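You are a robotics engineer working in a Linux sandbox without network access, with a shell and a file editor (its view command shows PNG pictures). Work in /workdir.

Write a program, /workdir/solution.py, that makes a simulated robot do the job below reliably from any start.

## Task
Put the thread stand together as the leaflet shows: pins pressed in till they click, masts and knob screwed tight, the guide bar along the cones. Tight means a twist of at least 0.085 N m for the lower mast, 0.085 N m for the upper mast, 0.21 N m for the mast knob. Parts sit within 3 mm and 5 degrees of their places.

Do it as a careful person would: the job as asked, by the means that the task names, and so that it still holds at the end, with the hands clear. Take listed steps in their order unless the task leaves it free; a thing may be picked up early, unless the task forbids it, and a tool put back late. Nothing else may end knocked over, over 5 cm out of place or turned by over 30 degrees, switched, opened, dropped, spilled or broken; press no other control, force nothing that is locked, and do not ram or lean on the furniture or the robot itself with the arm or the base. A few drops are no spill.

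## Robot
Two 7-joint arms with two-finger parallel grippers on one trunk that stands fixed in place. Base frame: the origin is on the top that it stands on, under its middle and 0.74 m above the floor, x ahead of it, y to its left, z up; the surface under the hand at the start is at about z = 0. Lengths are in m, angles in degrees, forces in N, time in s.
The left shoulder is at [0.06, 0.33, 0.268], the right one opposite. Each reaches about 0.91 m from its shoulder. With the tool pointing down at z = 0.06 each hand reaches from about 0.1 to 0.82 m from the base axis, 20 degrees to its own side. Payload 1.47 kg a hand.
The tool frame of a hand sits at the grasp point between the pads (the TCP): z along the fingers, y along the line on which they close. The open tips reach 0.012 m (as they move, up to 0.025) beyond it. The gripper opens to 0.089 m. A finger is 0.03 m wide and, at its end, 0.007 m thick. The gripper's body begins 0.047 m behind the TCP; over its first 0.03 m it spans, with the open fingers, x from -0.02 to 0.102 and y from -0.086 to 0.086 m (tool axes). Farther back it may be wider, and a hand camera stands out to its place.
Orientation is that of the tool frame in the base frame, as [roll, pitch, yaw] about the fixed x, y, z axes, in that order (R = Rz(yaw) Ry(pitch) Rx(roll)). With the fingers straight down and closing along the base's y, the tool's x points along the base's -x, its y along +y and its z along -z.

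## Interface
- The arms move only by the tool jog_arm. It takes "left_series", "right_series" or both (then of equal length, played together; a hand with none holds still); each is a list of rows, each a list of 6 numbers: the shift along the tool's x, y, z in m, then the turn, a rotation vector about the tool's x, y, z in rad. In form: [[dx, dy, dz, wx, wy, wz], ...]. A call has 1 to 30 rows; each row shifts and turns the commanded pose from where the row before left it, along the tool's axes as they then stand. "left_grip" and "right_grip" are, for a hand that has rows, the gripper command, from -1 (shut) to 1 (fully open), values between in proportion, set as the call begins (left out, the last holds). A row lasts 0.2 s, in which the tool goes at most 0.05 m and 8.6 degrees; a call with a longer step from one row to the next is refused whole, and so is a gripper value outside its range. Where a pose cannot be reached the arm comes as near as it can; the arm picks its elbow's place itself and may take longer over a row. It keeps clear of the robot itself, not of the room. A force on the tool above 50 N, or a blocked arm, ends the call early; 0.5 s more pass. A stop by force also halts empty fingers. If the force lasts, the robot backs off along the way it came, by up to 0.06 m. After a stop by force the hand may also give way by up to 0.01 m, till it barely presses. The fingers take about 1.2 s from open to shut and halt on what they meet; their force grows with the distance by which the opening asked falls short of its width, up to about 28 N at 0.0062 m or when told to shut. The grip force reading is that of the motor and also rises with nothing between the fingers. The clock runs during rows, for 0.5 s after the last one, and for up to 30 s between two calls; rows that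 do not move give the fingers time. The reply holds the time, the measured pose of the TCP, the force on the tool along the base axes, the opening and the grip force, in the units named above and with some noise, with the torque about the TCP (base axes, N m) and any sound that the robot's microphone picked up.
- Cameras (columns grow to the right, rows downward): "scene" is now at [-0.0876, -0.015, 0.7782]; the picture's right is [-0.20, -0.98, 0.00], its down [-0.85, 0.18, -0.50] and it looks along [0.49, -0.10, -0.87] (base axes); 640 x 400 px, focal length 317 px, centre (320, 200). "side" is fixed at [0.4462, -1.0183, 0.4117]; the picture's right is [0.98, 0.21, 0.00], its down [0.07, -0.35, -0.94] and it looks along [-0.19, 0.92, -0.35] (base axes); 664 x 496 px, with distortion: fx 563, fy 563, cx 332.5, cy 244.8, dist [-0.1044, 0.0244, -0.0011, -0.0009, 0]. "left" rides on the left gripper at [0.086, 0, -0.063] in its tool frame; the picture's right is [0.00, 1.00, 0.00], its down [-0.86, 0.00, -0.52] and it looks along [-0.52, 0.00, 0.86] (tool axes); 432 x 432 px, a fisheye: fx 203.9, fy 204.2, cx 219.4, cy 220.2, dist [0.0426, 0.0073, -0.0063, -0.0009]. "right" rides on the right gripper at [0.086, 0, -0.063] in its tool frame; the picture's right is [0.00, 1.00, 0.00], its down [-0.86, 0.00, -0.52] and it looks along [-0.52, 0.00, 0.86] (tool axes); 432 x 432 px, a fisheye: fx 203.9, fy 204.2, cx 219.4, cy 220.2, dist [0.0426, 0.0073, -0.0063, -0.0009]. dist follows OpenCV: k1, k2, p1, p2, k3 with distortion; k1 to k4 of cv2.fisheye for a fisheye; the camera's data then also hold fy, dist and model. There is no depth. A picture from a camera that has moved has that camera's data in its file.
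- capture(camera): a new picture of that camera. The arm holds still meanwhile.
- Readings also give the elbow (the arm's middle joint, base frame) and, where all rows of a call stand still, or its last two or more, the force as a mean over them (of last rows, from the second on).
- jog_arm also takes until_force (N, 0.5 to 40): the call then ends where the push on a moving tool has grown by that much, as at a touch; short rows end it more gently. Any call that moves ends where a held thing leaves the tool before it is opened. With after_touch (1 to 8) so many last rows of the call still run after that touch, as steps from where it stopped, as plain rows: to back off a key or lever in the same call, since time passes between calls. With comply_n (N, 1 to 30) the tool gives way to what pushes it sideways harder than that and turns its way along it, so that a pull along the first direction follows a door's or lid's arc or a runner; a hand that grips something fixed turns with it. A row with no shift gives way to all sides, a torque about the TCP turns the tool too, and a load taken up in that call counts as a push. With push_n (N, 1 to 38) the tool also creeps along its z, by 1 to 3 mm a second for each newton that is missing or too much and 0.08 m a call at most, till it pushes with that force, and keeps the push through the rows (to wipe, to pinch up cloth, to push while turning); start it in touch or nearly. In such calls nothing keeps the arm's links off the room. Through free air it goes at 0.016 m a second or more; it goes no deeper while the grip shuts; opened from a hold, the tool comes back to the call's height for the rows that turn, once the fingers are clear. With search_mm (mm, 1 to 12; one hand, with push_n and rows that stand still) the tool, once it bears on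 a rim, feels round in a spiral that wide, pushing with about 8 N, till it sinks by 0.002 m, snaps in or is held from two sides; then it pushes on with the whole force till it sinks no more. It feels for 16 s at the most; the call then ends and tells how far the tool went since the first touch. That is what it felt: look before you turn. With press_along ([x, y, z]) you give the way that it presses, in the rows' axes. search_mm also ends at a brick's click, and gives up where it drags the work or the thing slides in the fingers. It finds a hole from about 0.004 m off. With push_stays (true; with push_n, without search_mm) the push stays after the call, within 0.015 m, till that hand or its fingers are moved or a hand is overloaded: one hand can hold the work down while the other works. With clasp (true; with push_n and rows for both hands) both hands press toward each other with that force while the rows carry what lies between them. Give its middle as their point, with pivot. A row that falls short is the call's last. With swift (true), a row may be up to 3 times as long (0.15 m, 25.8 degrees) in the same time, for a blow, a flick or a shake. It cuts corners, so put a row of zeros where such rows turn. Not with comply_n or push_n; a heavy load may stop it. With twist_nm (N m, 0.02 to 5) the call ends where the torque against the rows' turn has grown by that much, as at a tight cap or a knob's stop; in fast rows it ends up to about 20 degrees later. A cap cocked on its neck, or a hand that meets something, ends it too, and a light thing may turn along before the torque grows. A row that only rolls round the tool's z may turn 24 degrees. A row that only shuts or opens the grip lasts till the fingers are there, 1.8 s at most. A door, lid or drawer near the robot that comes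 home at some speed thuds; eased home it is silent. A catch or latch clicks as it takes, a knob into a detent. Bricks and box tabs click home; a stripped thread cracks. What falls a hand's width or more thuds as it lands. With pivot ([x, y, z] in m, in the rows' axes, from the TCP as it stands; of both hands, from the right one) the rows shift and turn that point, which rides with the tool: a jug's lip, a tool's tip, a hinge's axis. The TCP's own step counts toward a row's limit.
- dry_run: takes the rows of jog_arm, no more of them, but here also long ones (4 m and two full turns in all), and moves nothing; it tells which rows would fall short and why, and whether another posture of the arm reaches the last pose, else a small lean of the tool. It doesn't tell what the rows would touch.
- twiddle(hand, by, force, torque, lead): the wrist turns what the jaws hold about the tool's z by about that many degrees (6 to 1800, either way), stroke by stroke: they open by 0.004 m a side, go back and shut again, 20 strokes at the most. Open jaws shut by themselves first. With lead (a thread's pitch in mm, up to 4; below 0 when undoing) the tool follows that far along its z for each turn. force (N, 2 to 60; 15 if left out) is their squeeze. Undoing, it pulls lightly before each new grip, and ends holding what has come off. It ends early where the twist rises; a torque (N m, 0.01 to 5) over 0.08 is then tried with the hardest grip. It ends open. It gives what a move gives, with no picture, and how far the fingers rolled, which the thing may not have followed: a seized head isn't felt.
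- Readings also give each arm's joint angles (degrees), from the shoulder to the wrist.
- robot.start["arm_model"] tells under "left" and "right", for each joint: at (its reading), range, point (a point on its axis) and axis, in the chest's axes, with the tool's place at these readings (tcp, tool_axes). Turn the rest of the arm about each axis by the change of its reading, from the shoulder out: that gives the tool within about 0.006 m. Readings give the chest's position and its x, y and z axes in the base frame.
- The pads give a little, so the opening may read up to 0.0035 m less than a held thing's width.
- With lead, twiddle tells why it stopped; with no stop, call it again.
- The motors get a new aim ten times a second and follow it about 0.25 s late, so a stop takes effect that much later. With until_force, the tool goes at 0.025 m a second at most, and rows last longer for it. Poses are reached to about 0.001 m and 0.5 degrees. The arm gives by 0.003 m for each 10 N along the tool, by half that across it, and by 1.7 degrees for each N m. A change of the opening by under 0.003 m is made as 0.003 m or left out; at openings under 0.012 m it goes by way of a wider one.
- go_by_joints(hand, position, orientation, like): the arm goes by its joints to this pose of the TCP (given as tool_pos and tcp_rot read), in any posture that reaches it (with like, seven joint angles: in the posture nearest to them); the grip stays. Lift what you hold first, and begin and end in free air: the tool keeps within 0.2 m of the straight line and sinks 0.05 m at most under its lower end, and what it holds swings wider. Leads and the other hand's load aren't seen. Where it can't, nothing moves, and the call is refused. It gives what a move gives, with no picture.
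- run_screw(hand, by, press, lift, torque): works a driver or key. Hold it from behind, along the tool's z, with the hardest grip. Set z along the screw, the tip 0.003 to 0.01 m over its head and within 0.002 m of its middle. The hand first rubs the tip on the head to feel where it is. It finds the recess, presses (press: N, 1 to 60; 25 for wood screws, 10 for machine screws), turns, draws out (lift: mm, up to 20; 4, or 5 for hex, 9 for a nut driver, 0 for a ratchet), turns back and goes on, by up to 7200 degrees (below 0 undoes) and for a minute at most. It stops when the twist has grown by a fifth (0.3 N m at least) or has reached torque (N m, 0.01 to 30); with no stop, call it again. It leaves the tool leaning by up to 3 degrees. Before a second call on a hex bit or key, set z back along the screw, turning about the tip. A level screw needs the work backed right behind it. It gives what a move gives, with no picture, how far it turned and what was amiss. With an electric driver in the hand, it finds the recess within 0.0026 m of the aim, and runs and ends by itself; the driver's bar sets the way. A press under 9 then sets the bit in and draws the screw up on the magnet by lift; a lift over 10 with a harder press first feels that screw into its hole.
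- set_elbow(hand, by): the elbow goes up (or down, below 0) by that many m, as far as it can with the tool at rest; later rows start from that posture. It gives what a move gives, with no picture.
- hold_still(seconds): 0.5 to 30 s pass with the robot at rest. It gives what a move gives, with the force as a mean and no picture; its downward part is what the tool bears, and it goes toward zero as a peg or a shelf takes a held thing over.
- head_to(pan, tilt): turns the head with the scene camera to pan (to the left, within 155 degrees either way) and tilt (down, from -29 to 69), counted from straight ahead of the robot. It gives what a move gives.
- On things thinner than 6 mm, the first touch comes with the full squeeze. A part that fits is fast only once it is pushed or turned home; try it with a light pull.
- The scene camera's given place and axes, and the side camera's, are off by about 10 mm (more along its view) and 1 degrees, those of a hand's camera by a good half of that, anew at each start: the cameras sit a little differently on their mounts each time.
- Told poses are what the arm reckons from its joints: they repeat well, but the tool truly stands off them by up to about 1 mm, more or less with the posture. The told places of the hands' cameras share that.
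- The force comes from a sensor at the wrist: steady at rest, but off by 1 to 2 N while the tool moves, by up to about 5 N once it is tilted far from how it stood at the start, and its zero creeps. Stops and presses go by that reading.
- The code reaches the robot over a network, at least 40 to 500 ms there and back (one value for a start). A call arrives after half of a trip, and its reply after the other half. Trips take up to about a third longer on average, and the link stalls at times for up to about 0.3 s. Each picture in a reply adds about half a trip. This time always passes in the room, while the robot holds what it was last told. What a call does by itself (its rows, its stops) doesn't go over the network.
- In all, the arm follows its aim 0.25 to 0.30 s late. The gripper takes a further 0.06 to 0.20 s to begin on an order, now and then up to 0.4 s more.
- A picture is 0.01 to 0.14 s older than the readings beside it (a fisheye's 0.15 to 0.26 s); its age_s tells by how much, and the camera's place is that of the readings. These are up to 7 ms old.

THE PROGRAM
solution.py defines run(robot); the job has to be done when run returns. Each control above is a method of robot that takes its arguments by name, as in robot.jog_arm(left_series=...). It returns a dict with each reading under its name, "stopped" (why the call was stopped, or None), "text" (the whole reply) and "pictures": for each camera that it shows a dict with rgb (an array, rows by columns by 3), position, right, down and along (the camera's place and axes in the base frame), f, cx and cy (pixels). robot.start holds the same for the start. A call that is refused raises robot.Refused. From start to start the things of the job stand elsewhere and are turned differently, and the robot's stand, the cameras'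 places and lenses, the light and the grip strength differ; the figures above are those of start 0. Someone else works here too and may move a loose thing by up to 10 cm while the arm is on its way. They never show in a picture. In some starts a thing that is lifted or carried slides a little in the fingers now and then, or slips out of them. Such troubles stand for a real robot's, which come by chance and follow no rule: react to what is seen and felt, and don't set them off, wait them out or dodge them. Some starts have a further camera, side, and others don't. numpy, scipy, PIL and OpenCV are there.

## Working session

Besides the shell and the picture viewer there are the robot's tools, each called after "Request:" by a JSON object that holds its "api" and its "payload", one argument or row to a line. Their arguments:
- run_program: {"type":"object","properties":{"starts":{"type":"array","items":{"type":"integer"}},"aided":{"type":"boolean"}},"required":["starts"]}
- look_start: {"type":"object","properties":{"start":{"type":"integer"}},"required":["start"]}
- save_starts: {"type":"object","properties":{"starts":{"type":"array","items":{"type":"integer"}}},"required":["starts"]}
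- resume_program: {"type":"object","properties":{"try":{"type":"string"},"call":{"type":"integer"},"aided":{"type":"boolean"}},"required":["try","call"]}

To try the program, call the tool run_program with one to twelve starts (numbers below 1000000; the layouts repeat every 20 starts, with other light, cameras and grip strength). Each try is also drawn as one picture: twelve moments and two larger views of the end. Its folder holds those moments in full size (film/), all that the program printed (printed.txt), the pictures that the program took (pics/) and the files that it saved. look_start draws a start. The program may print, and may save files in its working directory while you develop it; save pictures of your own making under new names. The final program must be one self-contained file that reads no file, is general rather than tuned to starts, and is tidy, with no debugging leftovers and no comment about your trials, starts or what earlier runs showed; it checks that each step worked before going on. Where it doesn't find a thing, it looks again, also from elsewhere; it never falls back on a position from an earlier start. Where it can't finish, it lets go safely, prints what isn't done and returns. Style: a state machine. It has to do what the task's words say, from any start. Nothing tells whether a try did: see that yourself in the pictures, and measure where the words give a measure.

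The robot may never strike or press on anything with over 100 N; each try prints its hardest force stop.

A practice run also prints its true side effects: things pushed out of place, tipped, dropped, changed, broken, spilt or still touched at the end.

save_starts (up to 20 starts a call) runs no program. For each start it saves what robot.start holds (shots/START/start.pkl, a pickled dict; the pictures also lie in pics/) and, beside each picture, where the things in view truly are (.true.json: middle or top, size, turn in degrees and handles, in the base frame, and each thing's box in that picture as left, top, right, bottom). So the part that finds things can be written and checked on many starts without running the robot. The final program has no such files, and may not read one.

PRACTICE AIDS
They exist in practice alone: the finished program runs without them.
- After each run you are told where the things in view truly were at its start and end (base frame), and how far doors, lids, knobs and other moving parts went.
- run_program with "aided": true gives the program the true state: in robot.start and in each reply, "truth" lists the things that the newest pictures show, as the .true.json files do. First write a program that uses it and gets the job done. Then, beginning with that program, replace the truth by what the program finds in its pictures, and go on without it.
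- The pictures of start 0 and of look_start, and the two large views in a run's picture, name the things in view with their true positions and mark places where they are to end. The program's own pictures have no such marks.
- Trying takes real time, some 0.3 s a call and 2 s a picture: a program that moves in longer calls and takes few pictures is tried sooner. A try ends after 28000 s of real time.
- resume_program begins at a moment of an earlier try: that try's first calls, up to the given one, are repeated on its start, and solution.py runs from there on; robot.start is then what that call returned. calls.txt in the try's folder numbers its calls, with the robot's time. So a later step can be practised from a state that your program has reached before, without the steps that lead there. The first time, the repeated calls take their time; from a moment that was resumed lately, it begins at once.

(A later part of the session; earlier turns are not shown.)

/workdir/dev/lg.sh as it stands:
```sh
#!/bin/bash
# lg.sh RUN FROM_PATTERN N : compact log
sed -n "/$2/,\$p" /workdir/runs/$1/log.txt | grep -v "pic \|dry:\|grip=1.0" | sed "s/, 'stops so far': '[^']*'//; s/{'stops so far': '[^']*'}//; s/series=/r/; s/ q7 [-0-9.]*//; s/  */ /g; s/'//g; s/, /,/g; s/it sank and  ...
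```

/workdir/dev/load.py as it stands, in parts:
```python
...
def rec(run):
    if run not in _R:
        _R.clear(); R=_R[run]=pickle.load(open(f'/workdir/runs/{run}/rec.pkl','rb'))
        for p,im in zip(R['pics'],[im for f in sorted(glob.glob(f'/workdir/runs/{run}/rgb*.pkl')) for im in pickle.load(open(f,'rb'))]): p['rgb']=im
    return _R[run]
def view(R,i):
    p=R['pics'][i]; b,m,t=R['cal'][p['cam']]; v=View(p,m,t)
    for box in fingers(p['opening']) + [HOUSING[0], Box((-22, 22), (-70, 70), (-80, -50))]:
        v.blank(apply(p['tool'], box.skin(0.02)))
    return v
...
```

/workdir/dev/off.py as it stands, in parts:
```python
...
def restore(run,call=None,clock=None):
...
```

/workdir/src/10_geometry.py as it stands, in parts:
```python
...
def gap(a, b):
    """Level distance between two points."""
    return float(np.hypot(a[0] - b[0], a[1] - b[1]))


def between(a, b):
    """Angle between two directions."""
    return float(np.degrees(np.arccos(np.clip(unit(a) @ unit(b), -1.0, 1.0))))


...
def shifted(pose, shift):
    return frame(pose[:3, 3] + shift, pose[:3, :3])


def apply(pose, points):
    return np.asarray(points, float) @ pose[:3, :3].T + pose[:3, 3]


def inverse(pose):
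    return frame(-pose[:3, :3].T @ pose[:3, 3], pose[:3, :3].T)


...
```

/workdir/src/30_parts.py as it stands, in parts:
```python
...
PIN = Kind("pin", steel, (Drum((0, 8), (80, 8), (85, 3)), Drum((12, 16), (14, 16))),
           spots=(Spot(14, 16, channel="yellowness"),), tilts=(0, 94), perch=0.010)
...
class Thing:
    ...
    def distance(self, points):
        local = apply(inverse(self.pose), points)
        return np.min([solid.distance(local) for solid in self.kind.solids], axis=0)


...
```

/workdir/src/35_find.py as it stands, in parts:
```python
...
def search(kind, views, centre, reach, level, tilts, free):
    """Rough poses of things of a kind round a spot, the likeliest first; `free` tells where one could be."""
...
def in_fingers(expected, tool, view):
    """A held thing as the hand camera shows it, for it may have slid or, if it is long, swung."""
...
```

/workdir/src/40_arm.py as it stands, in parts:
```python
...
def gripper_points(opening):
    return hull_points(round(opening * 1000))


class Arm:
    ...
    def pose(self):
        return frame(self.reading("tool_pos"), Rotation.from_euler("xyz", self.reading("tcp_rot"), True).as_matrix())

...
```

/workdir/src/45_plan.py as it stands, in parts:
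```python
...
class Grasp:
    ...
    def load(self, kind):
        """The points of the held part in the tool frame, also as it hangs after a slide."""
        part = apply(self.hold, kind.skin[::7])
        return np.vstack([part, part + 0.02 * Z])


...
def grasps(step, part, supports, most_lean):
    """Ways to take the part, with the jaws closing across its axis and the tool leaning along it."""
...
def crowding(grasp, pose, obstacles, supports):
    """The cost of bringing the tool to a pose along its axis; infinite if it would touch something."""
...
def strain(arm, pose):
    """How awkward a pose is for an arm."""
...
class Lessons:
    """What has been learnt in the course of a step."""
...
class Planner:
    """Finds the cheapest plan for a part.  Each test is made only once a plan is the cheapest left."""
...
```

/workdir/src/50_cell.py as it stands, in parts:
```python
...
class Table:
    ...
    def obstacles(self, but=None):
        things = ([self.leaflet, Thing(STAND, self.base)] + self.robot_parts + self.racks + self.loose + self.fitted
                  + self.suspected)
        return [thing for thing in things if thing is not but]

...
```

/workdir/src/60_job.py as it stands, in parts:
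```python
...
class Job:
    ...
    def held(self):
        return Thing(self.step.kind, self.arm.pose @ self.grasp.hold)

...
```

```bash
cd /workdir && awk '$1>283' runs/040_start79/log.txt | grep -E "found|plan |SETBACK|dry:" | cut -c1-170 | head -30; echo; sed -n 20,36p runs/040_start79/log.txt | cut -c1-100; echo; awk '$1>300' runs/040_start70/log.txt | grep -E "found|plan |SETBACK|dry:" | cut -c1-150 | head -30
```

```text
 297.7   found pin 0.62 at [153.9, -411.9, 6.9] tilt 94 ERR [-1.1, 0.1, 0.9] truetilt 93
 297.7   ASIDE plan right lean 120 slant 26 roll 9->6 w 8.0 cost 0.90 cpu 0.4
 344.9   found pin 0.69 at [132.0, -497.6, 6.4] tilt 94 ERR [-1.0, 0.4, 0.4] truetilt 93
 344.9   ASIDE plan right lean 120 slant 26 roll 6->9 w 8.0 cost 0.99 cpu 0.6
 391.8   found pin 0.66 at [153.9, -410.5, 7.1] tilt 95 ERR [-1.1, 0.5, 1.1] truetilt 93
 403.1   ASIDE plan right lean 120 slant 25 roll 9->6 w 8.0 cost 0.87 cpu 0.5
 439.8   found pin 0.70 at [132.0, -498.2, 6.6] tilt 94 ERR [-1.0, 0.8, 0.6] truetilt 93
 452.9   ASIDE plan right lean 120 slant 26 roll 6->9 w 8.0 cost 0.95 cpu 0.7
 490.5   found pin 0.64 at [153.7, -410.9, 6.8] tilt 94 ERR [-1.3, 0.1, 0.8] truetilt 93
 502.4   SETBACK there is no way to take the pin
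 518.6   found pin 0.66 at [153.5, -410.7, 7.4] tilt 95 ERR [-1.5, 0.3, 1.4] truetilt 93
 530.0   SETBACK there is no way to take the pin
 545.2   found pin 0.66 at [153.4, -410.7, 6.7] tilt 94 ERR [-1.6, 0.3, 0.7] truetilt 93
 545.2   SETBACK there is no way to take the pin
 566.1   found pin 0.65 at [153.5, -410.8, 7.0] tilt 95 ERR [-1.5, 0.2, 1.0] truetilt 93
 577.8   SETBACK there is no way to take the pin
 593.8   found pin 0.65 at [153.5, -410.7, 7.0] tilt 95 ERR [-1.5, 0.3, 1.0] truetilt 93
 605.2   SETBACK there is no way to take the pin
 620.5   found pin 0.64 at [153.4, -410.7, 6.8] tilt 94 ERR [-1.6, 0.3, 0.8] truetilt 93
 620.5   SETBACK there is no way to take the pin
 640.8   found pin 0.64 at [153.5, -410.7, 6.9] tilt 95 ERR [-1.5, 0.3, 0.9] truetilt 93
 651.7   SETBACK there is no way to take the pin
 667.1   found pin 0.66 at [153.3, -410.7, 6.8] tilt 94 ERR [-1.7, 0.3, 0.8] truetilt 93
 667.1   SETBACK there is no way to take the pin
 688.0   found pin 0.67 at [153.4, -410.7, 6.9] tilt 94 ERR [-1.6, 0.3, 0.9] truetilt 93
 699.6   SETBACK there is no way to take the pin
 715.8   found pin 0.64 at [154.1, -410.9, 6.7] tilt 94 ERR [-0.9, 0.1, 0.7] truetilt 93
 727.4   SETBACK there is no way to take the pin

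 101.5    pic 17 left call 62
 107.0    pic 18 left call 65
 107.0   base [226.0, -87.0] 102.39 boards [(0.81, [269.8, -25.2]), (0.68, [-290.6, -34.6])]
 107.0    holder 1.02 at [-5.0, 192.1, 17.8] tilt 0 ERR [-1.0, 0.1, -0.2] truetilt 0
 107.0    holder 0.96 at [137.9, 93.5, 25.8] tilt 0 ERR [-0.1, 0.5, -0.2] truetilt 0
 107.0    holder 0.90 at [185.4, 257.0, 25.8] tilt 0 ERR [-0.6, 0.0, -0.2] truetilt 0
 107.0    pincushion 0.86 at [323.2, 167.5, 23.6] tilt 18 ERR [-0.8, -0.5, 0.6] truetilt 17
 107.0    pin 0.75 at [247.3, 260.4, 52.5] tilt 0 ERR [0.3, 0.4, -0.5] truetilt 0
 107.0    pin 0.74 at [261.2, 196.9, 52.5] tilt 0 ERR [0.2, -0.1, -0.5] truetilt 0
 107.0    pin 0.74 at [274.7, 133.3, 52.5] tilt 0 ERR [-0.3, 0.3, -0.5] truetilt 0
 107.0    red cone 0.89 at [382.1, -301.4, 57.5] tilt 0 ERR [0.1, 0.6, -0.5] truetilt 0
 107.0    yellow cone 0.77 at [453.0, -435.6, 57.5] tilt 0 ERR [1.0, 0.4, -0.5] truetilt 0
 107.0    blue cone 0.76 at [386.3, -218.6, 57.5] tilt 0 ERR [-0.7, 0.4, -0.5] truetilt 0
 107.0    guide bar 0.88 at [235.3, -382.6, 22.0] tilt 0 ERR [-0.7, -0.6, 0.0] truetilt 0
 107.0    upper mast 0.65 at [323.1, -450.3, 59.5] tilt 0 ERR [1.1, -0.3, -0.5] truetilt 0
 107.0    knob 0.67 at [302.6, -528.7, 10.5] tilt 0 ERR [0.6, -0.7, -0.5] truetilt 0
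 107.0    lower mast 0.70 at [286.1, -284.0, 67.0] tilt 0 ERR [0.1, -0.0, 0.0] truetilt 0

 305.1   SETBACK the pin did not click
 366.7   found pin 0.57 at [198.4, -74.6, 24.2] tilt 98 ERR [-0.6, -0.6, 0.2] truetilt 98
 382.4   ASIDE plan right lean 120 slant 22 roll 84->44 w 8.0 cost 0.95 cpu 0.7
 419.6   found pin 0.54 at [132.0, 6.3, 6.5] tilt 93 ERR [-1.0, 1.3, 0.5] truetilt 93
 434.5   ASIDE plan right lean 120 slant 27 roll 45->41 w 8.0 cost 1.02 cpu 0.5
 472.9   found pin 0.65 at [129.6, 85.0, 6.7] tilt 94 ERR [-0.4, 0.0, 0.7] truetilt 93
 486.9    dry: right : row 11, 12, 13, 14, 23, 24 (row 11: the arm would meet the other arm; short by 0.041 m and 1.0 degrees; another posture o
 486.9    dry: right : row 11, 12, 13 (row 11: the arm would meet the other arm; short by 0.041 m and 1.0 degrees; no clear posture reaches the 
 486.9   ASIDE plan right lean 120 slant 26 roll 41->44 w 8.0 cost 0.91 cpu 0.7
 524.7   found pin 0.56 at [131.7, 6.6, 6.5] tilt 93 ERR [-0.3, 0.6, 0.5] truetilt 93
 539.7   ASIDE plan right lean 120 slant 27 roll 44->41 w 8.0 cost 1.01 cpu 0.6
 576.6   found pin 0.64 at [129.2, 86.1, 6.5] tilt 94 ERR [0.2, 0.1, 0.5] truetilt 93
 591.0    dry: right : row 11, 12, 13, 14, 23, 24 (row 11: the arm would meet the other arm; short by 0.042 m and 0.0 degrees; another posture o
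 591.0    dry: right : row 11, 12, 13 (row 11: the arm would meet the other arm; short by 0.042 m and 0.0 degrees; no clear posture reaches the 
 591.0   ASIDE plan right lean 120 slant 26 roll 41->44 w 8.0 cost 0.97 cpu 0.8
 629.0   found pin 0.59 at [130.9, 6.3, 6.3] tilt 94 ERR [-0.1, 1.3, 0.3] truetilt 93
 643.5   ASIDE plan right lean 120 slant 26 roll 44->41 w 8.0 cost 1.00 cpu 0.7
 681.2   found pin 0.60 at [129.1, 85.8, 6.9] tilt 94 ERR [0.1, 0.8, 0.9] truetilt 93
 695.7    dry: right : row 10, 11, 12, 13, 14, 23, 24 (row 10: the arm would meet the other arm; short by 0.005 m and 1.0 degrees; another postu
 695.7    dry: right : row 10, 11, 12, 13 (row 10: the arm would meet the other arm; short by 0.005 m and 1.0 degrees; no clear posture reaches 
 695.7    dry: left : row 8, 9, 15, 16, 17, 19 (row 8: joint 4 at its end (1 is at the shoulder); short by 0.022 m and 0.0 degrees; another post
 695.7    dry: left : row 15, 16 (row 15: joint 4 at its end (1 is at the shoulder); short by 0.022 m and 0.0 degrees; another posture of the ar
 695.7   SETBACK there is no way to take the pin
 714.4   found pin 0.64 at [129.9, 85.3, 6.7] tilt 94 ERR [0.9, 0.3, 0.7] truetilt 93
 728.0    dry: right : row 11, 12, 13, 14, 19, 20, 21, 22, 23, 24, 25 (row 11: the arm would meet the other arm; short by 0.041 m and 0.0 degree
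 728.0    dry: right : row 11, 12, 13 (row 11: the arm would meet the other arm; short by 0.041 m and 0.0 degrees; no clear posture reaches the 
 728.0    dry: left : row 8, 16, 17, 18, 19, 20 (row 8: joint 4 at its end (1 is at the shoulder); short by 0.011 m and 0.0 degrees; another pos
 728.0    dry: left : row 15, 16 (row 15: the arm would meet the robot's body; short by 0.012 m and 0.0 degrees; another posture of the arm reac
 728.0   SETBACK there is no way to take the pin
 746.7   found pin 0.63 at [129.8, 85.3, 6.6] tilt 94 ERR [0.8, 0.3, 0.6] truetilt 93
```

```bash
cd /workdir && for c in 160 240 290; do python dev/plans.py 040_start79 $c 3; done; for c in 330 410 470; do python dev/plans.py 040_start70 $c 3; done
```

```text
part pin [0.21 0.06 0.01] top bearing -137 tilt 100 base [ 0.23 -0.09] 102
lying  17.1 ok 1 left  lean 120 slant 20->26 roll  101->  -8 strain 0.3->0.0 crowd 0.0->0.0 at [0.2  0.16]
lying  17.4 ok 1 left  lean 120 slant 20->26 roll  101-> -36 strain 0.3->0.0 crowd 0.0->0.0 at [0.19 0.15]
lying  18.0 ok 1 right lean 120 slant 20->26 roll  -25->   6 strain 0.4->0.0 crowd 0.0->0.0 at [ 0.14 -0.51]
part pin [ 0.13 -0.5   0.01] top bearing 120 tilt 94 base [ 0.23 -0.09] 102
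lying  17.7 ok 1 right lean 120 slant 26->26 roll    7->   9 strain 0.0->1.0 crowd 0.0->0.0 at [ 0.17 -0.42]
lying  17.9 ok 1 right lean 120 slant 26->26 roll    7-> -17 strain 0.0->1.0 crowd 0.0->0.0 at [ 0.16 -0.42]
lying  18.0 ok 1 right lean 120 slant 26->26 roll    7->  10 strain 0.0->0.0 crowd 0.0->1.9 at [ 0.37 -0.39]
part pin [ 0.15 -0.41  0.01] top bearing 150 tilt 94 base [ 0.23 -0.09] 102
lying  16.4 ok 1 right lean 120 slant 26->26 roll    9->   6 strain 1.0->0.0 crowd 0.0->0.0 at [ 0.14 -0.51]
lying  16.6 ok 1 right lean 120 slant 26->26 roll    9-> -21 strain 1.0->0.0 crowd 0.0->0.0 at [ 0.13 -0.51]
lying  16.8 ok 1 right lean 120 slant 26->26 roll    9->  34 strain 1.0->0.0 crowd 0.0->0.0 at [ 0.15 -0.51]
part pin [ 0.2  -0.07  0.02] top bearing 143 tilt 98 base [ 0.27 -0.01] 92
lying  15.7 ok 1 left  lean  90 slant  8-> 4 roll   34-> -16 strain 0.0->0.1 crowd 0.0->0.0 at [0.13 0.08]
lying  15.7 ok 1 left  lean  90 slant  8-> 4 roll   34->  14 strain 0.0->0.2 crowd 0.0->0.0 at [0.13 0.08]
lying  16.0 ok 1 left  lean 120 slant 22->26 roll   33->  13 strain 0.5->0.0 crowd 0.0->0.0 at [0.14 0.07]
part pin [0.13 0.01 0.01] top bearing 120 tilt 93 base [ 0.27 -0.01] 92
lying  15.6 ok 1 right lean 120 slant 27->26 roll   45->  41 strain 0.0->0.1 crowd 0.0->0.0 at [0.14 0.07]
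lying  16.0 ok 1 right lean 120 slant 27->26 roll   45->  82 strain 0.0->0.0 crowd 0.0->0.0 at [ 0.15 -0.1 ]
lying  16.0 ok 1 right lean 120 slant 27->26 roll   45->  72 strain 0.0->0.2 crowd 0.0->0.0 at [0.14 0.08]
part pin [0.13 0.09 0.01] top bearing 120 tilt 94 base [ 0.27 -0.01] 92
seat   14.4 ok 0 right lean  76 slant 18->76 roll   39-> -39 strain 6.0->1.4 crowd 0.0->0.0 at [ 0.22 -0.1 ]
lying  15.4 ok 1 right lean 120 slant 26->26 roll   41->  44 strain 0.1->0.0 crowd 0.0->0.0 at [ 0.14 -0.01]
lying  15.7 ok 1 right lean 120 slant 26->26 roll   41->  75 strain 0.1->0.0 crowd 0.0->0.0 at [ 0.15 -0.  ]
lying  16.1 ok 1 right lean 120 slant 26->26 roll   41->  82 strain 0.1->0.0 crowd 0.0->0.0 at [ 0.15 -0.1 ]
seat   32.3 ok 1 right lean  76 slant 18->76 roll   39->  26 strain 6.0->19.3 crowd 0.0->0.1 at [ 0.23 -0.12]
seat   38.1 ok 1 left  lean  76 slant 18->76 roll -166->  86 strain 24.2->5.0 crowd 0.0->0.0 at [ 0.22 -0.1 ]
```

```bash
cd /workdir && sed -n '/^class Kind/,/^def ground/p' src/30_parts.py | head -150; cat dev/load.py dev/build.sh dev/sub.py
```

```text
class Kind:
    """A sort of thing.  Its frame has z along its axis and the origin under its foot."""
    name: str
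    colour: callable
    body: tuple  # solids that have this colour
    trim: tuple = ()  # its other solids
    trim_colour: callable = None
    spots: tuple = ()
    tilts: tuple = (0, 90)  # of its axis, in the ways it can rest
    perch: float = 0.0  # its height in its rack, if it has one
    round: bool = True

    def __post_init__(self):
        self.solids = self.body + self.trim
        self.corners = np.vstack([solid.corners for solid in self.solids])
        self.middle = (self.corners.min(axis=0) + self.corners.max(axis=0)) / 2
        self.lies_at = min(self.tilts, key=lambda tilt: abs(tilt - 90))
        self.thin = self.colour in (steel, brass)
        self.girth = float(np.ptp(self.body[0].corners[:, 1]))
        self.size = float(np.linalg.norm(self.corners - self.middle, axis=1).max())

    @cached_property
    def skin(self):
        return np.vstack([solid.skin(0.003) for solid in self.solids])


def cone_kind(colour):
    return Kind(f"{colour.__name__} cone", colour, (Drum((10, 51), (13, 55.5), (86, 40.5), (91, 27)),),
                (Drum((0, 47), (10, 45)), Drum((91, 27.5), (99, 26))),
                spots=(Spot(99, 19), Spot(0, 40, side=-1)), tilts=(0, 60, 95))


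PIN_COLLAR = 0.015  # the height of finger tips that rest on it
PITCH = 0.001  # of the threads
CONE_PLAY = 0.0024  # how far a cone can shift from the middle of its holder
PIN = Kind("pin", steel, (Drum((0, 8), (80, 8), (85, 3)), Drum((12, 16), (14, 16))),
           spots=(Spot(14, 16, channel="yellowness"),), tilts=(0, 94), perch=0.010)
HOLDER = Kind("holder", white, (Drum((0, 49), (4, 49)), Drum((4, 41), (35.5, 34.5))),
              spots=(Spot(35.5, 9), Spot(0, 9, side=-1)), tilts=(0, 102, 180))
CUSHION = Kind("pincushion", crimson, (Drum((21, 37), (27, 38.5), (33, 32), (36.5, 20), (38, 6)),),
               (Drum((0, 32), (2, 35), (21, 35.5)),), brown, tilts=(0, 87, 180))
LOWER_MAST = Kind("lower mast", steel, (Drum((0, 16), (100, 16)), Drum((100, 6), (118, 6))),
                  spots=(Spot(100, 16, channel="yellowness"),))
UPPER_MAST = Kind("upper mast", brass, (Drum((0, 16), (85, 16)),), (Drum((85, 6), (103, 6)),))
CONES = tuple(map(cone_kind, (red, yellow, blue)))
BAR = Kind("guide bar", white, (Box((-105, 105), (-10, 10), (0, 8)),),
           spots=tuple(Spot(8, 6, (x, 0)) for x in (-90, -30, 0, 30, 90)), tilts=(0, 10, 28), perch=0.018, round=False)
BAR_ON_EDGE = Kind("guide bar", white, (Box((-105, 105), (-4, 4), (0, 20)),), tilts=(0, 8), round=False)
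KNOB = Kind("knob", black, (Drum((0, 18), (6, 18)), Drum((6, 30), (18, 30), (20, 20), (21, 6))),
            spots=(Spot(0, 6, side=-1),), tilts=(0, 85, 180))
SLAB = Kind("base", green, (Box((-125, 125), (-75, 75), (19.8, 20)),),
            spots=tuple(Spot(20, 8.5, 1000 * hole) for hole in HOLES), round=False)
PIN_BOARD, CONE_BOARD = (Kind("board", pale, (Box((-x, x), (-y, y), (0, 8)),), round=False)
                         for x, y in ((110, 110), (130, 120)))
LEAFLET = Kind("leaflet", white, (Box((-210, 210), (-0.5, 0.5), (0, 300)),), tilts=(30,), round=False)


@dataclass(eq=False)
class Thing:
    kind: Kind
    pose: np.ndarray
    score: float = 0.0
    views: tuple = ()  # those it was found in

    @property
    def centre(self):
        return apply(self.pose, self.kind.middle)

    @property
    def tilt(self):
        return between(self.pose[:3, 2], Z)

    @property
    def lying(self):
        return self.kind.round and 30 < self.tilt < 150

    @property
    def fallen(self):
        """Whether it is a long thing that lies as it only would after a fall."""
        return self.kind.thin and self.lying or self.kind is BAR and self.tilt > 5 or self.kind is BAR_ON_EDGE

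    @property
    def colour(self):
        return grey if self.kind.colour is steel and self.lying else self.kind.colour

    @property
    def bottom(self):
        return float(apply(self.pose, self.kind.corners)[:, 2].min())

    def distance(self, points):
        local = apply(inverse(self.pose), points)
        return np.min([solid.distance(local) for solid in self.kind.solids], axis=0)


def ground(points, supports):
import glob,pickle,sys,json,time
sys.path.insert(0,'/workdir/dev')
from mont import mont
for _f in sorted(glob.glob('/workdir/src/*.py')): exec(compile(open(_f).read(),_f,'exec'))
np.set_printoptions(precision=2,suppress=True,linewidth=200)
def truths(n):
    T={}
    for f in glob.glob(f'/workdir/shots/{n%20}/pics/*.true.json'):
        d=json.load(open(f)); d=d if isinstance(d,list) else d.get('things',d.get('truth',[]))
        for t in d: T[(t['name'],tuple(t['centre']))]=t
    return list(T.values())
def dots(im,px,col,scale):
    for q in px:
        if np.all(np.abs(q)<5000): cv2.circle(im,tuple(((q+.5)*scale-.5).round().astype(int).tolist()),1,col,-1)
def big(v,scale): return cv2.resize(np.clip(v.raw,0,255).astype(np.uint8),None,fx=scale,fy=scale,interpolation=cv2.INTER_CUBIC)
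def draw(im,v,th,scale,col=(255,0,0)):
    p,t,c=outline(th,v); dots(im,v.project(apply(th.pose,p)),col,scale)
    for h in facing_spots(th,v): dots(im,v.project(apply(th.pose,h[1])),(0,255,255),scale)
def crop(v,th,n=240,col=(255,0,0),grow=1.35):
    c=th.centre; look=unit(c-v.eye); side=unit(np.cross(look,Z)); up=np.cross(side,look); half=th.kind.size*grow
    g=np.linspace(-half,half,n); G=c+g[None,:,None]*side-g[:,None,None]*up; px=v.project(G)
    im=np.clip(sample(v.raw,px)*(0.6+0.4*sample(v.clear,px))[...,None],0,255).astype(np.uint8)
    def put(P,col):
        d=apply(th.pose,P)-v.eye; d=d/(d@look)[:,None]*np.linalg.norm(c-v.eye)
        dots(im,np.c_[d@side+half,half-d@up]/(2*half)*(n-1),col,1)
    put(outline(th,v)[0],col)
    for h in facing_spots(th,v): put(h[1],(0,255,255))
    return im
NAMES={'cone pin':[PIN],'cone holder':[HOLDER],'stand pincushion':[CUSHION],'lower mast':[LOWER_MAST],'upper mast':[UPPER_MAST],'quilting thread cone':list(CONES),'guide bar':[BAR],'mast knob':[KNOB]}
def survey_views(st,C):
    P=pickle.load(open(f'/workdir/runs/012_start{st}/pics.pkl','rb')); V=[]
    for p in P[:16]:
        v=View(p,*C[st,p['cam']][1:]); v.clear[340:]=0; v.clear[250:,:150]=0; v.clear[250:,285:]=0; V.append(v)
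    return V,P
_R={}
def rec(run):
    if run not in _R:
        _R.clear(); R=_R[run]=pickle.load(open(f'/workdir/runs/{run}/rec.pkl','rb'))
        for p,im in zip(R['pics'],[im for f in sorted(glob.glob(f'/workdir/runs/{run}/rgb*.pkl')) for im in pickle.load(open(f,'rb'))]): p['rgb']=im
    return _R[run]
def view(R,i):
    p=R['pics'][i]; b,m,t=R['cal'][p['cam']]; v=View(p,m,t)
    for box in fingers(p['opening']) + [HOUSING[0], Box((-22, 22), (-70, 70), (-80, -50))]:
        v.blank(apply(p['tool'], box.skin(0.02)))
    return v
def true_thing(p,kind,near=None):
    nm=[k for k,v in NAMES.items() if kind in v][0]; c=[t for t in p['truth'] if t['name']==nm]
    if not c: return None
    t=min(c,key=lambda t:np.linalg.norm(np.array(t['centre'])-near)) if near is not None else c[0]
    return Thing(kind,frame(np.array(t['centre'])-kind.middle))
#!/bin/bash
cd /workdir
python3 - "$@" <<'P'
import glob,sys
fs=sorted(glob.glob('src/*.py'))+sys.argv[1:]
open('solution.py','w').write('\n\n\n'.join(open(f).read().strip('\n') for f in fs)+'\n')
P
python3 -m py_compile solution.py && wc -l solution.py
def sub(f,a,b,n=1):
    f='/workdir/'+f; s=open(f).read(); assert s.count(a)>=1,(f,a); open(f,'w').write(s.replace(a,b) if n==0 else s.replace(a,b,n))
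```

```bash
cd /workdir && cat > /tmp/g1.py <<'E'
exec(open('/workdir/dev/off.py').read())
for run,c in (('040_start79',160),('040_start79',240),('040_start70',410),('040_start70',330)):
    job,R=restore(run,clock=c); T=job.table; pl=Planner(T,job.step,job.part,Lessons())
    print(run,c,job.part.centre*1000,round(job.part.tilt,1),'bottom',round(job.part.bottom*1000,2))
    for g in grasps(job.step,job.part,T.supports,180):
        print('  lean %3.0f slant %2.0f firm %d gap %.0f cost %.2f crowd %.2f'%(g.lean,between(g.pose[:3,2],-Z),g.firm,1000*gap(inverse(g.hold)[:3,3],0*Z),g.cost,crowding(g,g.pose,pl.obstacles,T.supports)),[round(strain(a,g.pose),1) for a in T.arms])
E
python /tmp/g1.py
```

```text
040_start79 160 [213.03  64.46  10.75] 100.3 bottom 0.1
  lean 135 slant 43 firm 0 gap 29 cost 5.00 crowd inf [np.float64(1.2), np.float64(0.6)]
  lean 135 slant 37 firm 0 gap 29 cost 3.36 crowd inf [np.float64(1.2), np.float64(0.4)]
  lean 135 slant 35 firm 0 gap 23 cost 1.05 crowd inf [np.float64(1.4), np.float64(0.3)]
  lean 135 slant 37 firm 0 gap 28 cost 3.28 crowd inf [np.float64(2.2), np.float64(0.1)]
  lean 120 slant 20 firm 0 gap 26 cost 1.06 crowd 0.00 [np.float64(2.8), np.float64(0.0)]
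  lean 120 slant 24 firm 0 gap 29 cost 3.15 crowd 0.00 [np.float64(4.3), np.float64(0.1)]
  lean 150 slant 54 firm 0 gap 25 cost 5.49 crowd inf [np.float64(2.7), np.float64(0.6)]
  lean 150 slant 51 firm 0 gap 21 cost 3.67 crowd inf [np.float64(2.6), np.float64(0.4)]
  lean 150 slant 50 firm 0 gap 20 cost 1.96 crowd inf [np.float64(2.9), np.float64(0.2)]
  lean 150 slant 50 firm 0 gap 20 cost 1.96 crowd 0.97 [np.float64(5.3), np.float64(0.1)]
  lean 150 slant 54 firm 0 gap 25 cost 5.49 crowd 1.05 [np.float64(6.5), np.float64(0.0)]
  lean 150 slant 51 firm 0 gap 21 cost 3.67 crowd 0.40 [np.float64(5.7), np.float64(0.0)]
  lean 120 slant 20 firm 0 gap 26 cost 1.06 crowd 0.00 [np.float64(0.4), np.float64(0.3)]
  lean 120 slant 24 firm 0 gap 29 cost 3.15 crowd 0.00 [np.float64(2.2), np.float64(0.2)]
  lean 135 slant 35 firm 0 gap 23 cost 1.05 crowd 0.00 [np.float64(3.9), np.float64(0.0)]
  lean 135 slant 37 firm 0 gap 28 cost 3.28 crowd 0.45 [np.float64(4.2), np.float64(0.1)]
  lean 135 slant 43 firm 0 gap 29 cost 5.00 crowd 0.00 [np.float64(4.7), np.float64(0.0)]
  lean 135 slant 37 firm 0 gap 29 cost 3.36 crowd 0.00 [np.float64(4.2), np.float64(0.0)]
040_start79 240 [ 131.25 -497.24    6.65] 94.1 bottom 0.0
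  lean 135 slant 43 firm 0 gap 27 cost 3.31 crowd inf [np.float64(0.0), np.float64(13.4)]
  lean 135 slant 41 firm 0 gap 22 cost 1.21 crowd inf [np.float64(0.0), np.float64(12.8)]
  lean 135 slant 43 firm 0 gap 27 cost 3.31 crowd inf [np.float64(0.0), np.float64(12.0)]
  lean 120 slant 26 firm 0 gap 23 cost 0.93 crowd 0.00 [np.float64(3.5), np.float64(13.4)]
  lean 120 slant 30 firm 0 gap 28 cost 3.16 crowd 0.00 [np.float64(4.0), np.float64(12.8)]
  lean 120 slant 30 firm 0 gap 28 cost 3.16 crowd 0.00 [np.float64(3.1), np.float64(14.0)]
  lean 150 slant 56 firm 0 gap 19 cost 2.15 crowd inf [np.float64(0.0), np.float64(14.3)]
  lean  35 slant 59 firm 1 gap 23 cost 2.39 crowd inf [np.float64(52.6), np.float64(16.2)]
  lean  90 slant  4 firm 1 gap 20 cost 0.89 crowd 0.17 [np.float64(25.5), np.float64(11.9)]
  lean  50 slant 44 firm 1 gap 25 cost 1.83 crowd inf [np.float64(146.3), np.float64(26.1)]
  lean  76 slant 18 firm 1 gap 24 cost 1.02 crowd inf [np.float64(86.8), np.float64(20.0)]
  lean  62 slant 32 firm 1 gap 25 cost 1.41 crowd inf [np.float64(179.2), np.float64(28.2)]
  lean  62 slant 32 firm 1 gap 25 cost 1.41 crowd inf [np.float64(182.6), np.float64(30.5)]
  lean  76 slant 18 firm 1 gap 24 cost 1.02 crowd inf [np.float64(83.3), np.float64(17.6)]
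  lean  50 slant 44 firm 1 gap 25 cost 1.83 crowd inf [np.float64(149.7), np.float64(28.5)]
  lean  90 slant  4 firm 1 gap 20 cost 0.89 crowd 0.00 [np.float64(22.0), np.float64(9.5)]
  lean  35 slant 59 firm 1 gap 23 cost 2.39 crowd inf [np.float64(55.9), np.float64(18.5)]
  lean 150 slant 56 firm 0 gap 19 cost 2.15 crowd 0.00 [np.float64(3.6), np.float64(16.7)]
  lean 120 slant 30 firm 0 gap 28 cost 3.16 crowd 0.00 [np.float64(0.0), np.float64(11.8)]
  lean 120 slant 26 firm 0 gap 23 cost 0.93 crowd 0.00 [np.float64(0.0), np.float64(11.0)]
  lean 120 slant 30 firm 0 gap 28 cost 3.16 crowd 0.00 [np.float64(0.0), np.float64(10.1)]
  lean 135 slant 41 firm 0 gap 22 cost 1.21 crowd 0.00 [np.float64(3.6), np.float64(15.2)]
  lean 135 slant 43 firm 0 gap 27 cost 3.31 crowd 0.00 [np.float64(3.8), np.float64(14.8)]
  lean 135 slant 43 firm 0 gap 27 cost 3.31 crowd 0.00 [np.float64(3.0), np.float64(15.4)]
040_start70 410 [131.97   6.29   6.54] 92.9 bottom 0.0
  lean 135 slant 44 firm 0 gap 28 cost 3.44 crowd inf [np.float64(18.3), np.float64(6.3)]
  lean 135 slant 42 firm 0 gap 23 cost 1.30 crowd inf [np.float64(1.4), np.float64(2.1)]
  lean 135 slant 44 firm 0 gap 28 cost 3.44 crowd inf [np.float64(1.6), np.float64(0.9)]
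  lean 120 slant 27 firm 0 gap 23 cost 1.02 crowd 0.00 [np.float64(0.0), np.float64(3.4)]
  lean 120 slant 31 firm 0 gap 28 cost 3.26 crowd inf [np.float64(0.0), np.float64(3.3)]
  lean 120 slant 31 firm 0 gap 28 cost 3.26 crowd 0.19 [np.float64(11.7), np.float64(6.6)]
  lean 150 slant 57 firm 0 gap 20 cost 2.32 crowd inf [np.float64(1.3), np.float64(3.3)]
  lean  90 slant  3 firm 1 gap 20 cost 0.89 crowd inf [np.float64(1.1), np.float64(3.9)]
  lean  50 slant 43 firm 1 gap 25 cost 1.77 crowd inf [np.float64(10.1), np.float64(33.1)]
  lean  76 slant 17 firm 1 gap 23 cost 1.00 crowd inf [np.float64(2.4), np.float64(4.7)]
  lean  62 slant 31 firm 1 gap 25 cost 1.37 crowd inf [np.float64(6.2), np.float64(12.7)]
  lean  62 slant 31 firm 1 gap 25 cost 1.37 crowd inf [np.float64(4.6), np.float64(15.5)]
  lean  76 slant 17 firm 1 gap 23 cost 1.00 crowd inf [np.float64(3.9), np.float64(1.9)]
  lean  50 slant 43 firm 1 gap 25 cost 1.77 crowd inf [np.float64(8.6), np.float64(35.8)]
  lean  90 slant  3 firm 1 gap 20 cost 0.89 crowd inf [np.float64(2.6), np.float64(1.1)]
  lean 150 slant 57 firm 0 gap 20 cost 2.32 crowd 0.69 [np.float64(0.0), np.float64(6.2)]
  lean 120 slant 31 firm 0 gap 28 cost 3.26 crowd 0.00 [np.float64(13.0), np.float64(4.1)]
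  lean 120 slant 27 firm 0 gap 23 cost 1.02 crowd 0.00 [np.float64(1.4), np.float64(0.6)]
  lean 120 slant 31 firm 0 gap 28 cost 3.26 crowd inf [np.float64(1.6), np.float64(0.1)]
  lean 135 slant 42 firm 0 gap 23 cost 1.30 crowd 0.00 [np.float64(0.0), np.float64(5.0)]
  lean 135 slant 44 firm 0 gap 28 cost 3.44 crowd 1.73 [np.float64(0.0), np.float64(4.2)]
  lean 135 slant 44 firm 0 gap 28 cost 3.44 crowd 0.00 [np.float64(17.1), np.float64(8.7)]
040_start70 330 [198.37 -74.6   24.18] 97.8 bottom 15.13
  lean 135 slant 39 firm 0 gap 28 cost 3.23 crowd 0.02 [np.float64(0.1), np.float64(2.2)]
  lean 135 slant 37 firm 0 gap 23 cost 1.13 crowd 0.00 [np.float64(0.2), np.float64(1.5)]
  lean 135 slant 39 firm 0 gap 28 cost 3.23 crowd 0.04 [np.float64(0.3), np.float64(1.2)]
  lean 120 slant 22 firm 0 gap 24 cost 0.95 crowd 0.00 [np.float64(0.1), np.float64(2.5)]
  lean 120 slant 26 firm 0 gap 29 cost 3.18 crowd 0.00 [np.float64(0.0), np.float64(2.6)]
  lean 120 slant 26 firm 0 gap 29 cost 3.18 crowd 0.00 [np.float64(0.2), np.float64(4.1)]
  lean 150 slant 52 firm 0 gap 20 cost 2.06 crowd inf [np.float64(0.2), np.float64(2.9)]
  lean  90 slant  8 firm 1 gap 24 cost 1.30 crowd 0.00 [np.float64(0.0), np.float64(1.9)]
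  lean  50 slant 48 firm 1 gap 29 cost 2.30 crowd inf [np.float64(9.0), np.float64(8.5)]
  lean  76 slant 22 firm 1 gap 27 cost 1.50 crowd inf [np.float64(2.1), np.float64(4.0)]
  lean  76 slant 26 firm 1 gap 28 cost 3.19 crowd inf [np.float64(3.9), np.float64(6.2)]
  lean  76 slant 26 firm 1 gap 28 cost 3.19 crowd inf [np.float64(4.2), np.float64(4.3)]
  lean  76 slant 22 firm 1 gap 27 cost 1.50 crowd inf [np.float64(2.4), np.float64(2.1)]
  lean  50 slant 48 firm 1 gap 29 cost 2.30 crowd inf [np.float64(8.7), np.float64(10.3)]
  lean  90 slant  8 firm 1 gap 24 cost 1.30 crowd 0.00 [np.float64(0.3), np.float64(0.0)]
  lean 150 slant 52 firm 0 gap 20 cost 2.06 crowd inf [np.float64(0.1), np.float64(4.9)]
  lean 120 slant 26 firm 0 gap 29 cost 3.18 crowd 0.05 [np.float64(0.2), np.float64(2.4)]
  lean 120 slant 22 firm 0 gap 24 cost 0.95 crowd 0.00 [np.float64(0.2), np.float64(0.5)]
  lean 120 slant 26 firm 0 gap 29 cost 3.18 crowd 0.00 [np.float64(0.3), np.float64(0.3)]
  lean 135 slant 37 firm 0 gap 23 cost 1.13 crowd 0.00 [np.float64(0.1), np.float64(3.5)]
  lean 135 slant 39 firm 0 gap 28 cost 3.23 crowd 0.00 [np.float64(0.0), np.float64(3.7)]
  lean 135 slant 39 firm 0 gap 28 cost 3.23 crowd 0.00 [np.float64(0.2), np.float64(3.8)]
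```

```bash
cd /workdir && dev/lg.sh 040_start70 "PLAN right pin" 62 150 | awk 'NR<=20 || NR>=30' | head -50
```

```text
 183.2 PLAN right pin call 97
 183.2 plan left lean 0 slant 0 roll 30->24 w 8.0 cost 0.00 cpu 0.3
 183.2 PICK right pin call 98
 188.5 jog l r22 grip=-0.42 -> [358.1,328.4,150.1] F [0.0,0.0,0.0] w 0.0255 
 188.5 fit: pin 0.65 at [356.5,326.9,52.5] tilt 0 ERR [-0.5,-0.1,-0.5] truetilt 0 moved [-1.2,-1.1,0.0] 
 188.5 fit: pin 0.64 at [357.1,327.3,52.5] tilt 0 ERR [0.1,0.3,-0.5] truetilt 0 moved [-0.5,-0.6,0.0] 
 193.9 jog l force=6.0 r18 -> [357.2,326.9,54.5] F [0.1,0.2,0.1] w 0.0255 
 195.3 jog l r1 grip=-1.0 -> [357.1,326.8,54.4] F [0.1,0.0,0.1] w 0.0081 
 197.3 jog l force=10.0 r7 -> [357.0,326.9,69.8] F [-0.2,0.3,-0.7] w 0.0081 foot 25.3
 197.3 CARRY right pin call 104
 201.9 FIT right pin call 106
 204.8 jog l force=2.0 r12 -> [240.5,-97.1,68.7] F [-0.1,0.7,0.3] w 0.0081 {stopped: row 11 (left): touch} foot 24.2
 212.4 jog l mm=4 n=15 along=3 r5 -> [236.5,-96.8,66.3] F [-0.1,-0.1,0.6] w 0.0081 {stopped: row 5 (left): sank,the left too: [-0.0041,0.0005,-0.0024]
 212.4 FASTEN right pin call 108
 213.8 jog l r4 -> [236.5,-97.0,66.3] F [-1.9,4.0,10.1] w 0.0081 foot 21.9
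 215.2 jog l r4 -> [236.5,-97.1,66.3] F [-2.3,5.1,12.5] w 0.0081 foot 21.9
 216.5 jog l r4 -> [236.3,-97.0,66.3] F [-1.7,6.1,18.2] w 0.0081 foot 21.9
 217.9 jog l r4 -> [236.3,-97.0,66.2] F [-2.0,5.4,19.7] w 0.0081 foot 21.8
 219.3 jog l r4 -> [236.2,-96.8,65.7] F [-2.2,5.3,23.1] w 0.0081 foot 21.3
 220.7 jog l r4 -> [236.1,-96.9,65.6] F [-2.0,8.3,30.3] w 0.0081 foot 21.2
 234.6 jog l r4 -> [234.7,-94.3,58.1] F [-0.6,2.6,39.7] w 0.0081 foot 13.8
 235.9 jog l r4 -> [234.7,-94.2,58.1] F [-0.5,1.3,38.8] w 0.0081 foot 13.8
 237.3 jog l r4 -> [234.8,-93.7,58.2] F [4.3,-13.1,7.9] w 0.0081 foot 13.8
 237.3 SETBACK the pin did not click
 237.3 RECOVER right pin call 126
 239.3 jog l force=10.0 r7 -> [232.3,-84.3,64.0] F [-0.1,0.2,-0.6] w 0.0081 foot 19.6
 241.3 jog l force=10.0 r7 -> [230.3,-83.8,79.0] F [0.1,0.1,-0.3] w 0.0081 foot 34.6
 241.3 LOCATE right pin call 128
 254.5 base [272.4,-10.6] 91.75
 254.5 CARRY right pin call 137
 259.6 FIT right pin call 139
 262.8 jog l force=2.0 r12 -> [240.1,-96.5,62.1] F [0.2,0.2,-0.5] w 0.0081 foot 17.6
 280.0 jog l mm=4 n=15 along=3 r5 -> [237.8,-93.5,59.7] F [-1.4,-3.0,6.5] w 0.0081 {the left too: [-0.0023,0.0031,-0.0021]} foot 15.2
 280.0 FASTEN right pin call 141
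 281.4 jog l r4 -> [237.8,-93.5,59.7] F [-1.8,-2.3,8.6] w 0.0081 foot 15.2
 282.8 jog l r4 -> [237.8,-93.7,59.7] F [-2.6,1.7,14.3] w 0.0081 foot 15.2
 284.2 jog l r4 -> [237.9,-93.6,59.7] F [-3.4,2.0,18.3] w 0.0081 foot 15.2
 285.6 jog l r4 -> [237.8,-93.6,59.6] F [-2.4,2.8,20.2] w 0.0081 foot 15.1
 287.0 jog l r4 -> [237.9,-93.8,59.3] F [-3.2,4.8,24.9] w 0.0081 foot 14.8
 288.3 jog l r4 -> [237.8,-93.7,59.3] F [-2.9,6.0,30.5] w 0.0081 foot 14.8
 289.7 jog l r4 -> [237.8,-93.6,59.2] F [-3.2,5.3,32.0] w 0.0081 foot 14.7
 291.1 jog l r4 -> [237.8,-94.0,58.4] F [-3.5,4.6,34.3] w 0.0081 foot 13.9
 292.5 jog l r4 -> [237.8,-94.0,58.4] F [-2.9,6.0,37.4] w 0.0081 foot 13.9
 293.9 jog l r4 -> [237.7,-93.9,58.3] F [-3.2,5.2,38.8] w 0.0081 foot 13.8
 295.3 jog l r4 -> [237.7,-93.8,58.3] F [-1.8,3.3,37.3] w 0.0081 foot 13.8
 296.7 jog l r4 -> [237.6,-93.8,58.3] F [-2.1,4.2,39.6] w 0.0081 foot 13.8
 298.1 jog l r4 -> [237.6,-93.7,58.3] F [-2.0,2.4,38.6] w 0.0081 foot 13.8
 299.5 jog l r4 -> [237.6,-93.6,58.2] F [-0.9,3.3,40.5] w 0.0081 foot 13.7
 300.9 jog l r4 -> [237.5,-93.5,58.2] F [-0.9,1.4,39.5] w 0.0081 foot 13.7
 302.3 jog l r4 -> [237.5,-93.5,58.2] F [-0.9,1.2,39.3] w 0.0081 foot 13.7
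```

```bash
cd /workdir && for f in runs/0[2-4]*/log.txt; do awk -v f=$f '/PLAN guide bar/{p=1} p&&/ plan /{c=$0} /FIT guide bar/{q=1;s="";next} q&&/jog/{s=s" "$NF; if($0~/mm=/)s=s"(seek)"} q&&/CHECK|SETBACK/{n=split(c,a," "); print substr(f,6,12),a[5],a[13],s; q=0}' $f; done | column -c 200
```

```text
bash: column: command not found
```

```bash
cd /workdir && for f in runs/0[2-4]*/log.txt; do awk -v f=$f '/PLAN guide bar/{p=1} p&&/ plan /{c=$0} /FIT guide bar/{q=1;s="";next} q&&/jog/{s=s" "$NF; if($0~/mm=/)s=s"(seek)"} q&&/CHECK|SETBACK/{n=split(c,a," "); printf "%s c%s%s | ", substr(f,6,11),a[n-2],s; q=0}' $f; done | sed 's/_start/_/g'; echo; sed -n '/^def in_fingers/,/^def /p' src/35_find.py
cat > /tmp/h1.py <<'E'
exec(open('/workdir/dev/load.py').read())
R=rec('040_start70'); ims=[]
for i,p in enumerate(R['pics']):
    if p['state']=='carry' and p['clock']<300:
        v=view(R,i); held=Thing(PIN,p['tool']@p['hold']); s=in_fingers(held,p['tool'],v)
        print(i,p['step'],p['clock'],round(s.score,2),(s.pose[:3,3]-held.pose[:3,3])*1000,round(s.tilt,1))
        ims.append(cv2.resize(np.clip(v.raw,0,255).astype(np.uint8)[170:330,140:300],None,fx=2,fy=2,interpolation=cv2.INTER_CUBIC))
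cv2.imwrite('/tmp/m.png',np.hstack(ims)[...,::-1])
E
python /tmp/h1.py
```

```text
023_11 c0.04 214.2 206.0 | 023_15 c1.08 215.4 206.9 | 023_2/ c0.04 214.6 206.4 | 023_3/ c0.50 215.0 209.2 | 023_4/ c0.50 214.6 206.6 | 023_7/ c0.50 215.6 206.2 | 025_0/ c3.49 260.6 218.5 190.7(seek) 201.3 | 025_0/ c0.06 215.0 206.5 | 025_1/ c1.54 214.7 207.1 | 025_15 c1.08 215.4 206.6 | 025_19 c0.50 214.8 206.0 | 025_5/ c0.98 214.9 206.6 | 026_0/ c3.69 215.6 206.0 | 026_17 c0.50 214.7 206.0 | 026_8/ c0.04 214.9 206.3 | 026_9/ c0.50 214.9 206.2 | 027_12 c0.50 215.0 206.6 | 027_13 c0.50 215.5 206.3 | 027_14 c0.04 214.8 205.8 | 027_18 c0.50 222.6 222.6 205.4(seek) 205.0 | 027_20 c3.69 224.0 215.0 204.1 | 027_29 c0.50 214.1 205.7 | 027_30 c2.21 217.6 217.6 212.2(seek) 212.2 | 027_30 c2.21 217.9 217.8 212.6(seek) 212.6 | 027_30 c1.10 215.1 206.3 | 027_6/ c0.50 214.5 206.3 | 031_41 c0.90 215.3 205.2 | 031_42 c0.04 215.1 206.5 | 031_46 c0.50 222.8 217.1 206.2(seek) 205.9 | 031_47 c0.50 215.8 206.2 | 031_51 c0.50 214.8 205.8 | 031_52 c0.50 215.4 206.2 | 031_56 c0.98 214.9 206.5 | 032_40 c3.69 214.9 206.1 | 032_43 c0.90 214.7 206.1 | 032_44 c1.54 215.0 207.3 | 032_45 c1.45 214.6 205.8 | 032_48 c0.04 214.6 205.5 | 032_49 c0.50 214.0 206.3 | 032_61 c0.90 215.3 205.3 | 032_66 c0.50 214.9 207.1 | 040_62 c0.04 214.0 205.8 | 040_63 c1.54 215.2 207.0 | 040_67 c0.50 214.9 206.4 | 040_71 c0.50 215.2 205.8 | 040_76 c1.44 216.0 204.5 | 
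def in_fingers(expected, tool, view):
    """A held thing as the hand camera shows it, for it may have slid or, if it is long, swung."""
    ways = (tool[:3, 2], -Z)[:1 + (between(tool[:3, 2], -Z) > 5)]
    poses = [shifted(expected.pose, way * length) for way in ways for length in np.arange(-0.004, 0.04, 0.002)]
    if not expected.kind.round:
        poses += [turned_about(tool @ frame(0.018 * Z), Y, angle) @ expected.pose for angle in range(-30, 31)]
    slipped = max((Thing(expected.kind, pose) for pose in poses),
                  key=lambda thing: verdict(thing, [view]) - 3 * np.linalg.norm(thing.centre - expected.centre))
    kept, slipped = (refine(thing, [view], [0.0015, 0.0003, 0.003, 0.2, 1.5, 0.2], tool[:3, :3], (3, 2, 2))
                     for thing in (expected, slipped))
    return max(kept, slipped,
               key=lambda thing: thing.score + verdict(thing, [view], strict=True) + 0.15 * (thing is kept))
20 left pin 136.6 0.21 [ -0.07   0.12 -37.42] 0.2
22 middle pin 173.3 0.15 [ -0.05  -0.7  -35.02] 0.3
24 right pin 201.9 0.0 [-0.28  0.25  1.26] 0.0
28 right pin 259.6 0.0 [-0.35  0.34  1.09] 0.1
```

View /tmp/m.png

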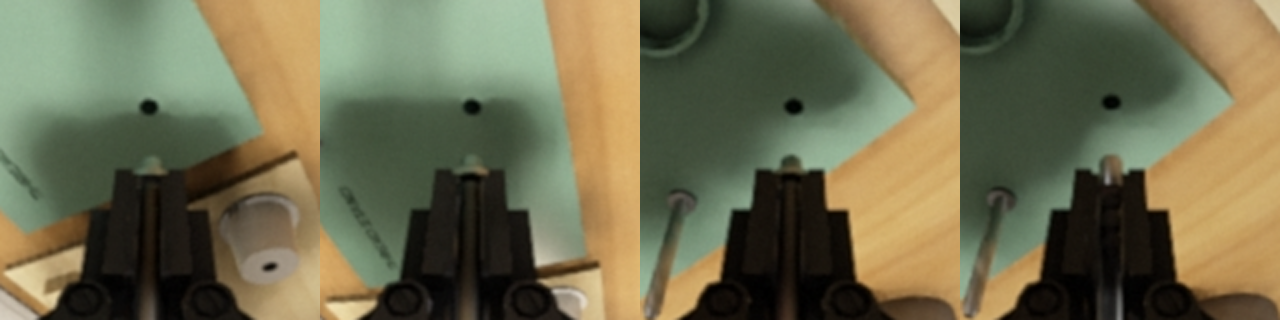

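```bash
cd /workdir && cat > /tmp/h2.py <<'E'
exec(open('/workdir/dev/off.py').read())
import re
for f in sorted(glob.glob('runs/0[2-4]*/log.txt')):
    L=open(f).read().split('\n')
    for i,l in enumerate(L):
        if re.search(r'FIT \w+ pin',l) and i+2<len(L) and 'foot' in L[i+1] and 'foot' in L[i+2]:
            a,b=(float(x.split('foot')[-1]) for x in L[i+1:i+3])
            m=re.search(r"too\w*': '?\[([^\]]*)\]|to': '?\[([^\]]*)\]",L[i+2])
            if a>20.8 or b>18.6: print(f[5:-8],l[7:22],a,b,m and (m[1] or m[2]))
job,R=restore('040_start70',clock=185); T=job.table
p=R['pics'][24]; tool=shifted(p['tool'],(0.0687-p['tool'][2,3])*Z)
for t in T.obstacles():
    d=t.distance(apply(tool,gripper_points(.008))); k=d.argmin()
    if d.min()<.05: print(t.kind.name,round(d.min()*1000,1),gripper_points(.008)[k]*1000,'top in tool',apply(inverse(tool),apply(t.pose,[0,0,t.kind.corners[:,2].max()]))*1000)
print([(t['name'],t['centre'],t['tilt']) for t in R['pics'][24]['truth'] if 'mast' in t['name'] or 'leaf' in t['name']]); print([(t['name'],t['centre'],t['tilt']) for t in R['pics'][28]['truth'] if 'mast' in t['name'] or 'leaf' in t['name']])
print({t['name'] for p in R['pics'] for t in p['truth']})
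E
python /tmp/h2.py
```

```text
023_start11 FIT left pin ca 23.0 15.2 0.0008, -0.0004, -0.0044
023_start15 FIT left pin ca 33.1 24.8 0.0011, 0.0036, -0.0084
023_start2 FIT middle pin  21.2 12.7 -0.0008, 0.0007, -0.0075
031_start41 FIT middle pin  55.5 53.3 -0.0011, -0.0034, -0.0023
031_start41 FIT right pin c 59.4 58.3 None
031_start41 FIT right pin c 59.0 57.5 None
031_start44 FIT right pin c 22.0 14.7 0.0005, 0.0011, -0.0076
032_start45 FIT right pin c 21.2 10.9 -0.0005, -0.0005, -0.0093
040_start67 FIT left pin ca 21.5 11.6 -0.0033, 0.0008, -0.0099
040_start70 FIT right pin c 24.2 21.9 -0.0041, 0.0005, -0.0024
stud and ring 34.9 [ 16.   -19.    18.77] top in tool [-35.51 -84.68  35.68]
lower mast 32.1 [112.  16. -58.] top in tool [119.36  50.35 -57.63]
pin 44.7 [-22. -50. -47.] top in tool [-60.7  -60.07 -24.19]
[('lower mast', [0.295, -0.215, 0.067], 0), ('upper mast', [0.3, -0.385, 0.06], 0), ('mast knob', [0.275, -0.344, 0.019], 0)]
[('lower mast', [0.295, -0.215, 0.067], 0), ('upper mast', [0.3, -0.385, 0.06], 0), ('mast knob', [0.275, -0.344, 0.019], 0)]
{'quilting thread cone', 'cone pin', 'cone holder', 'stand pincushion', 'thread stand leaflet', 'mast knob', 'cone board', 'guide bar', 'upper mast', 'pin board', 'thread stand base', 'lower mast'}
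```

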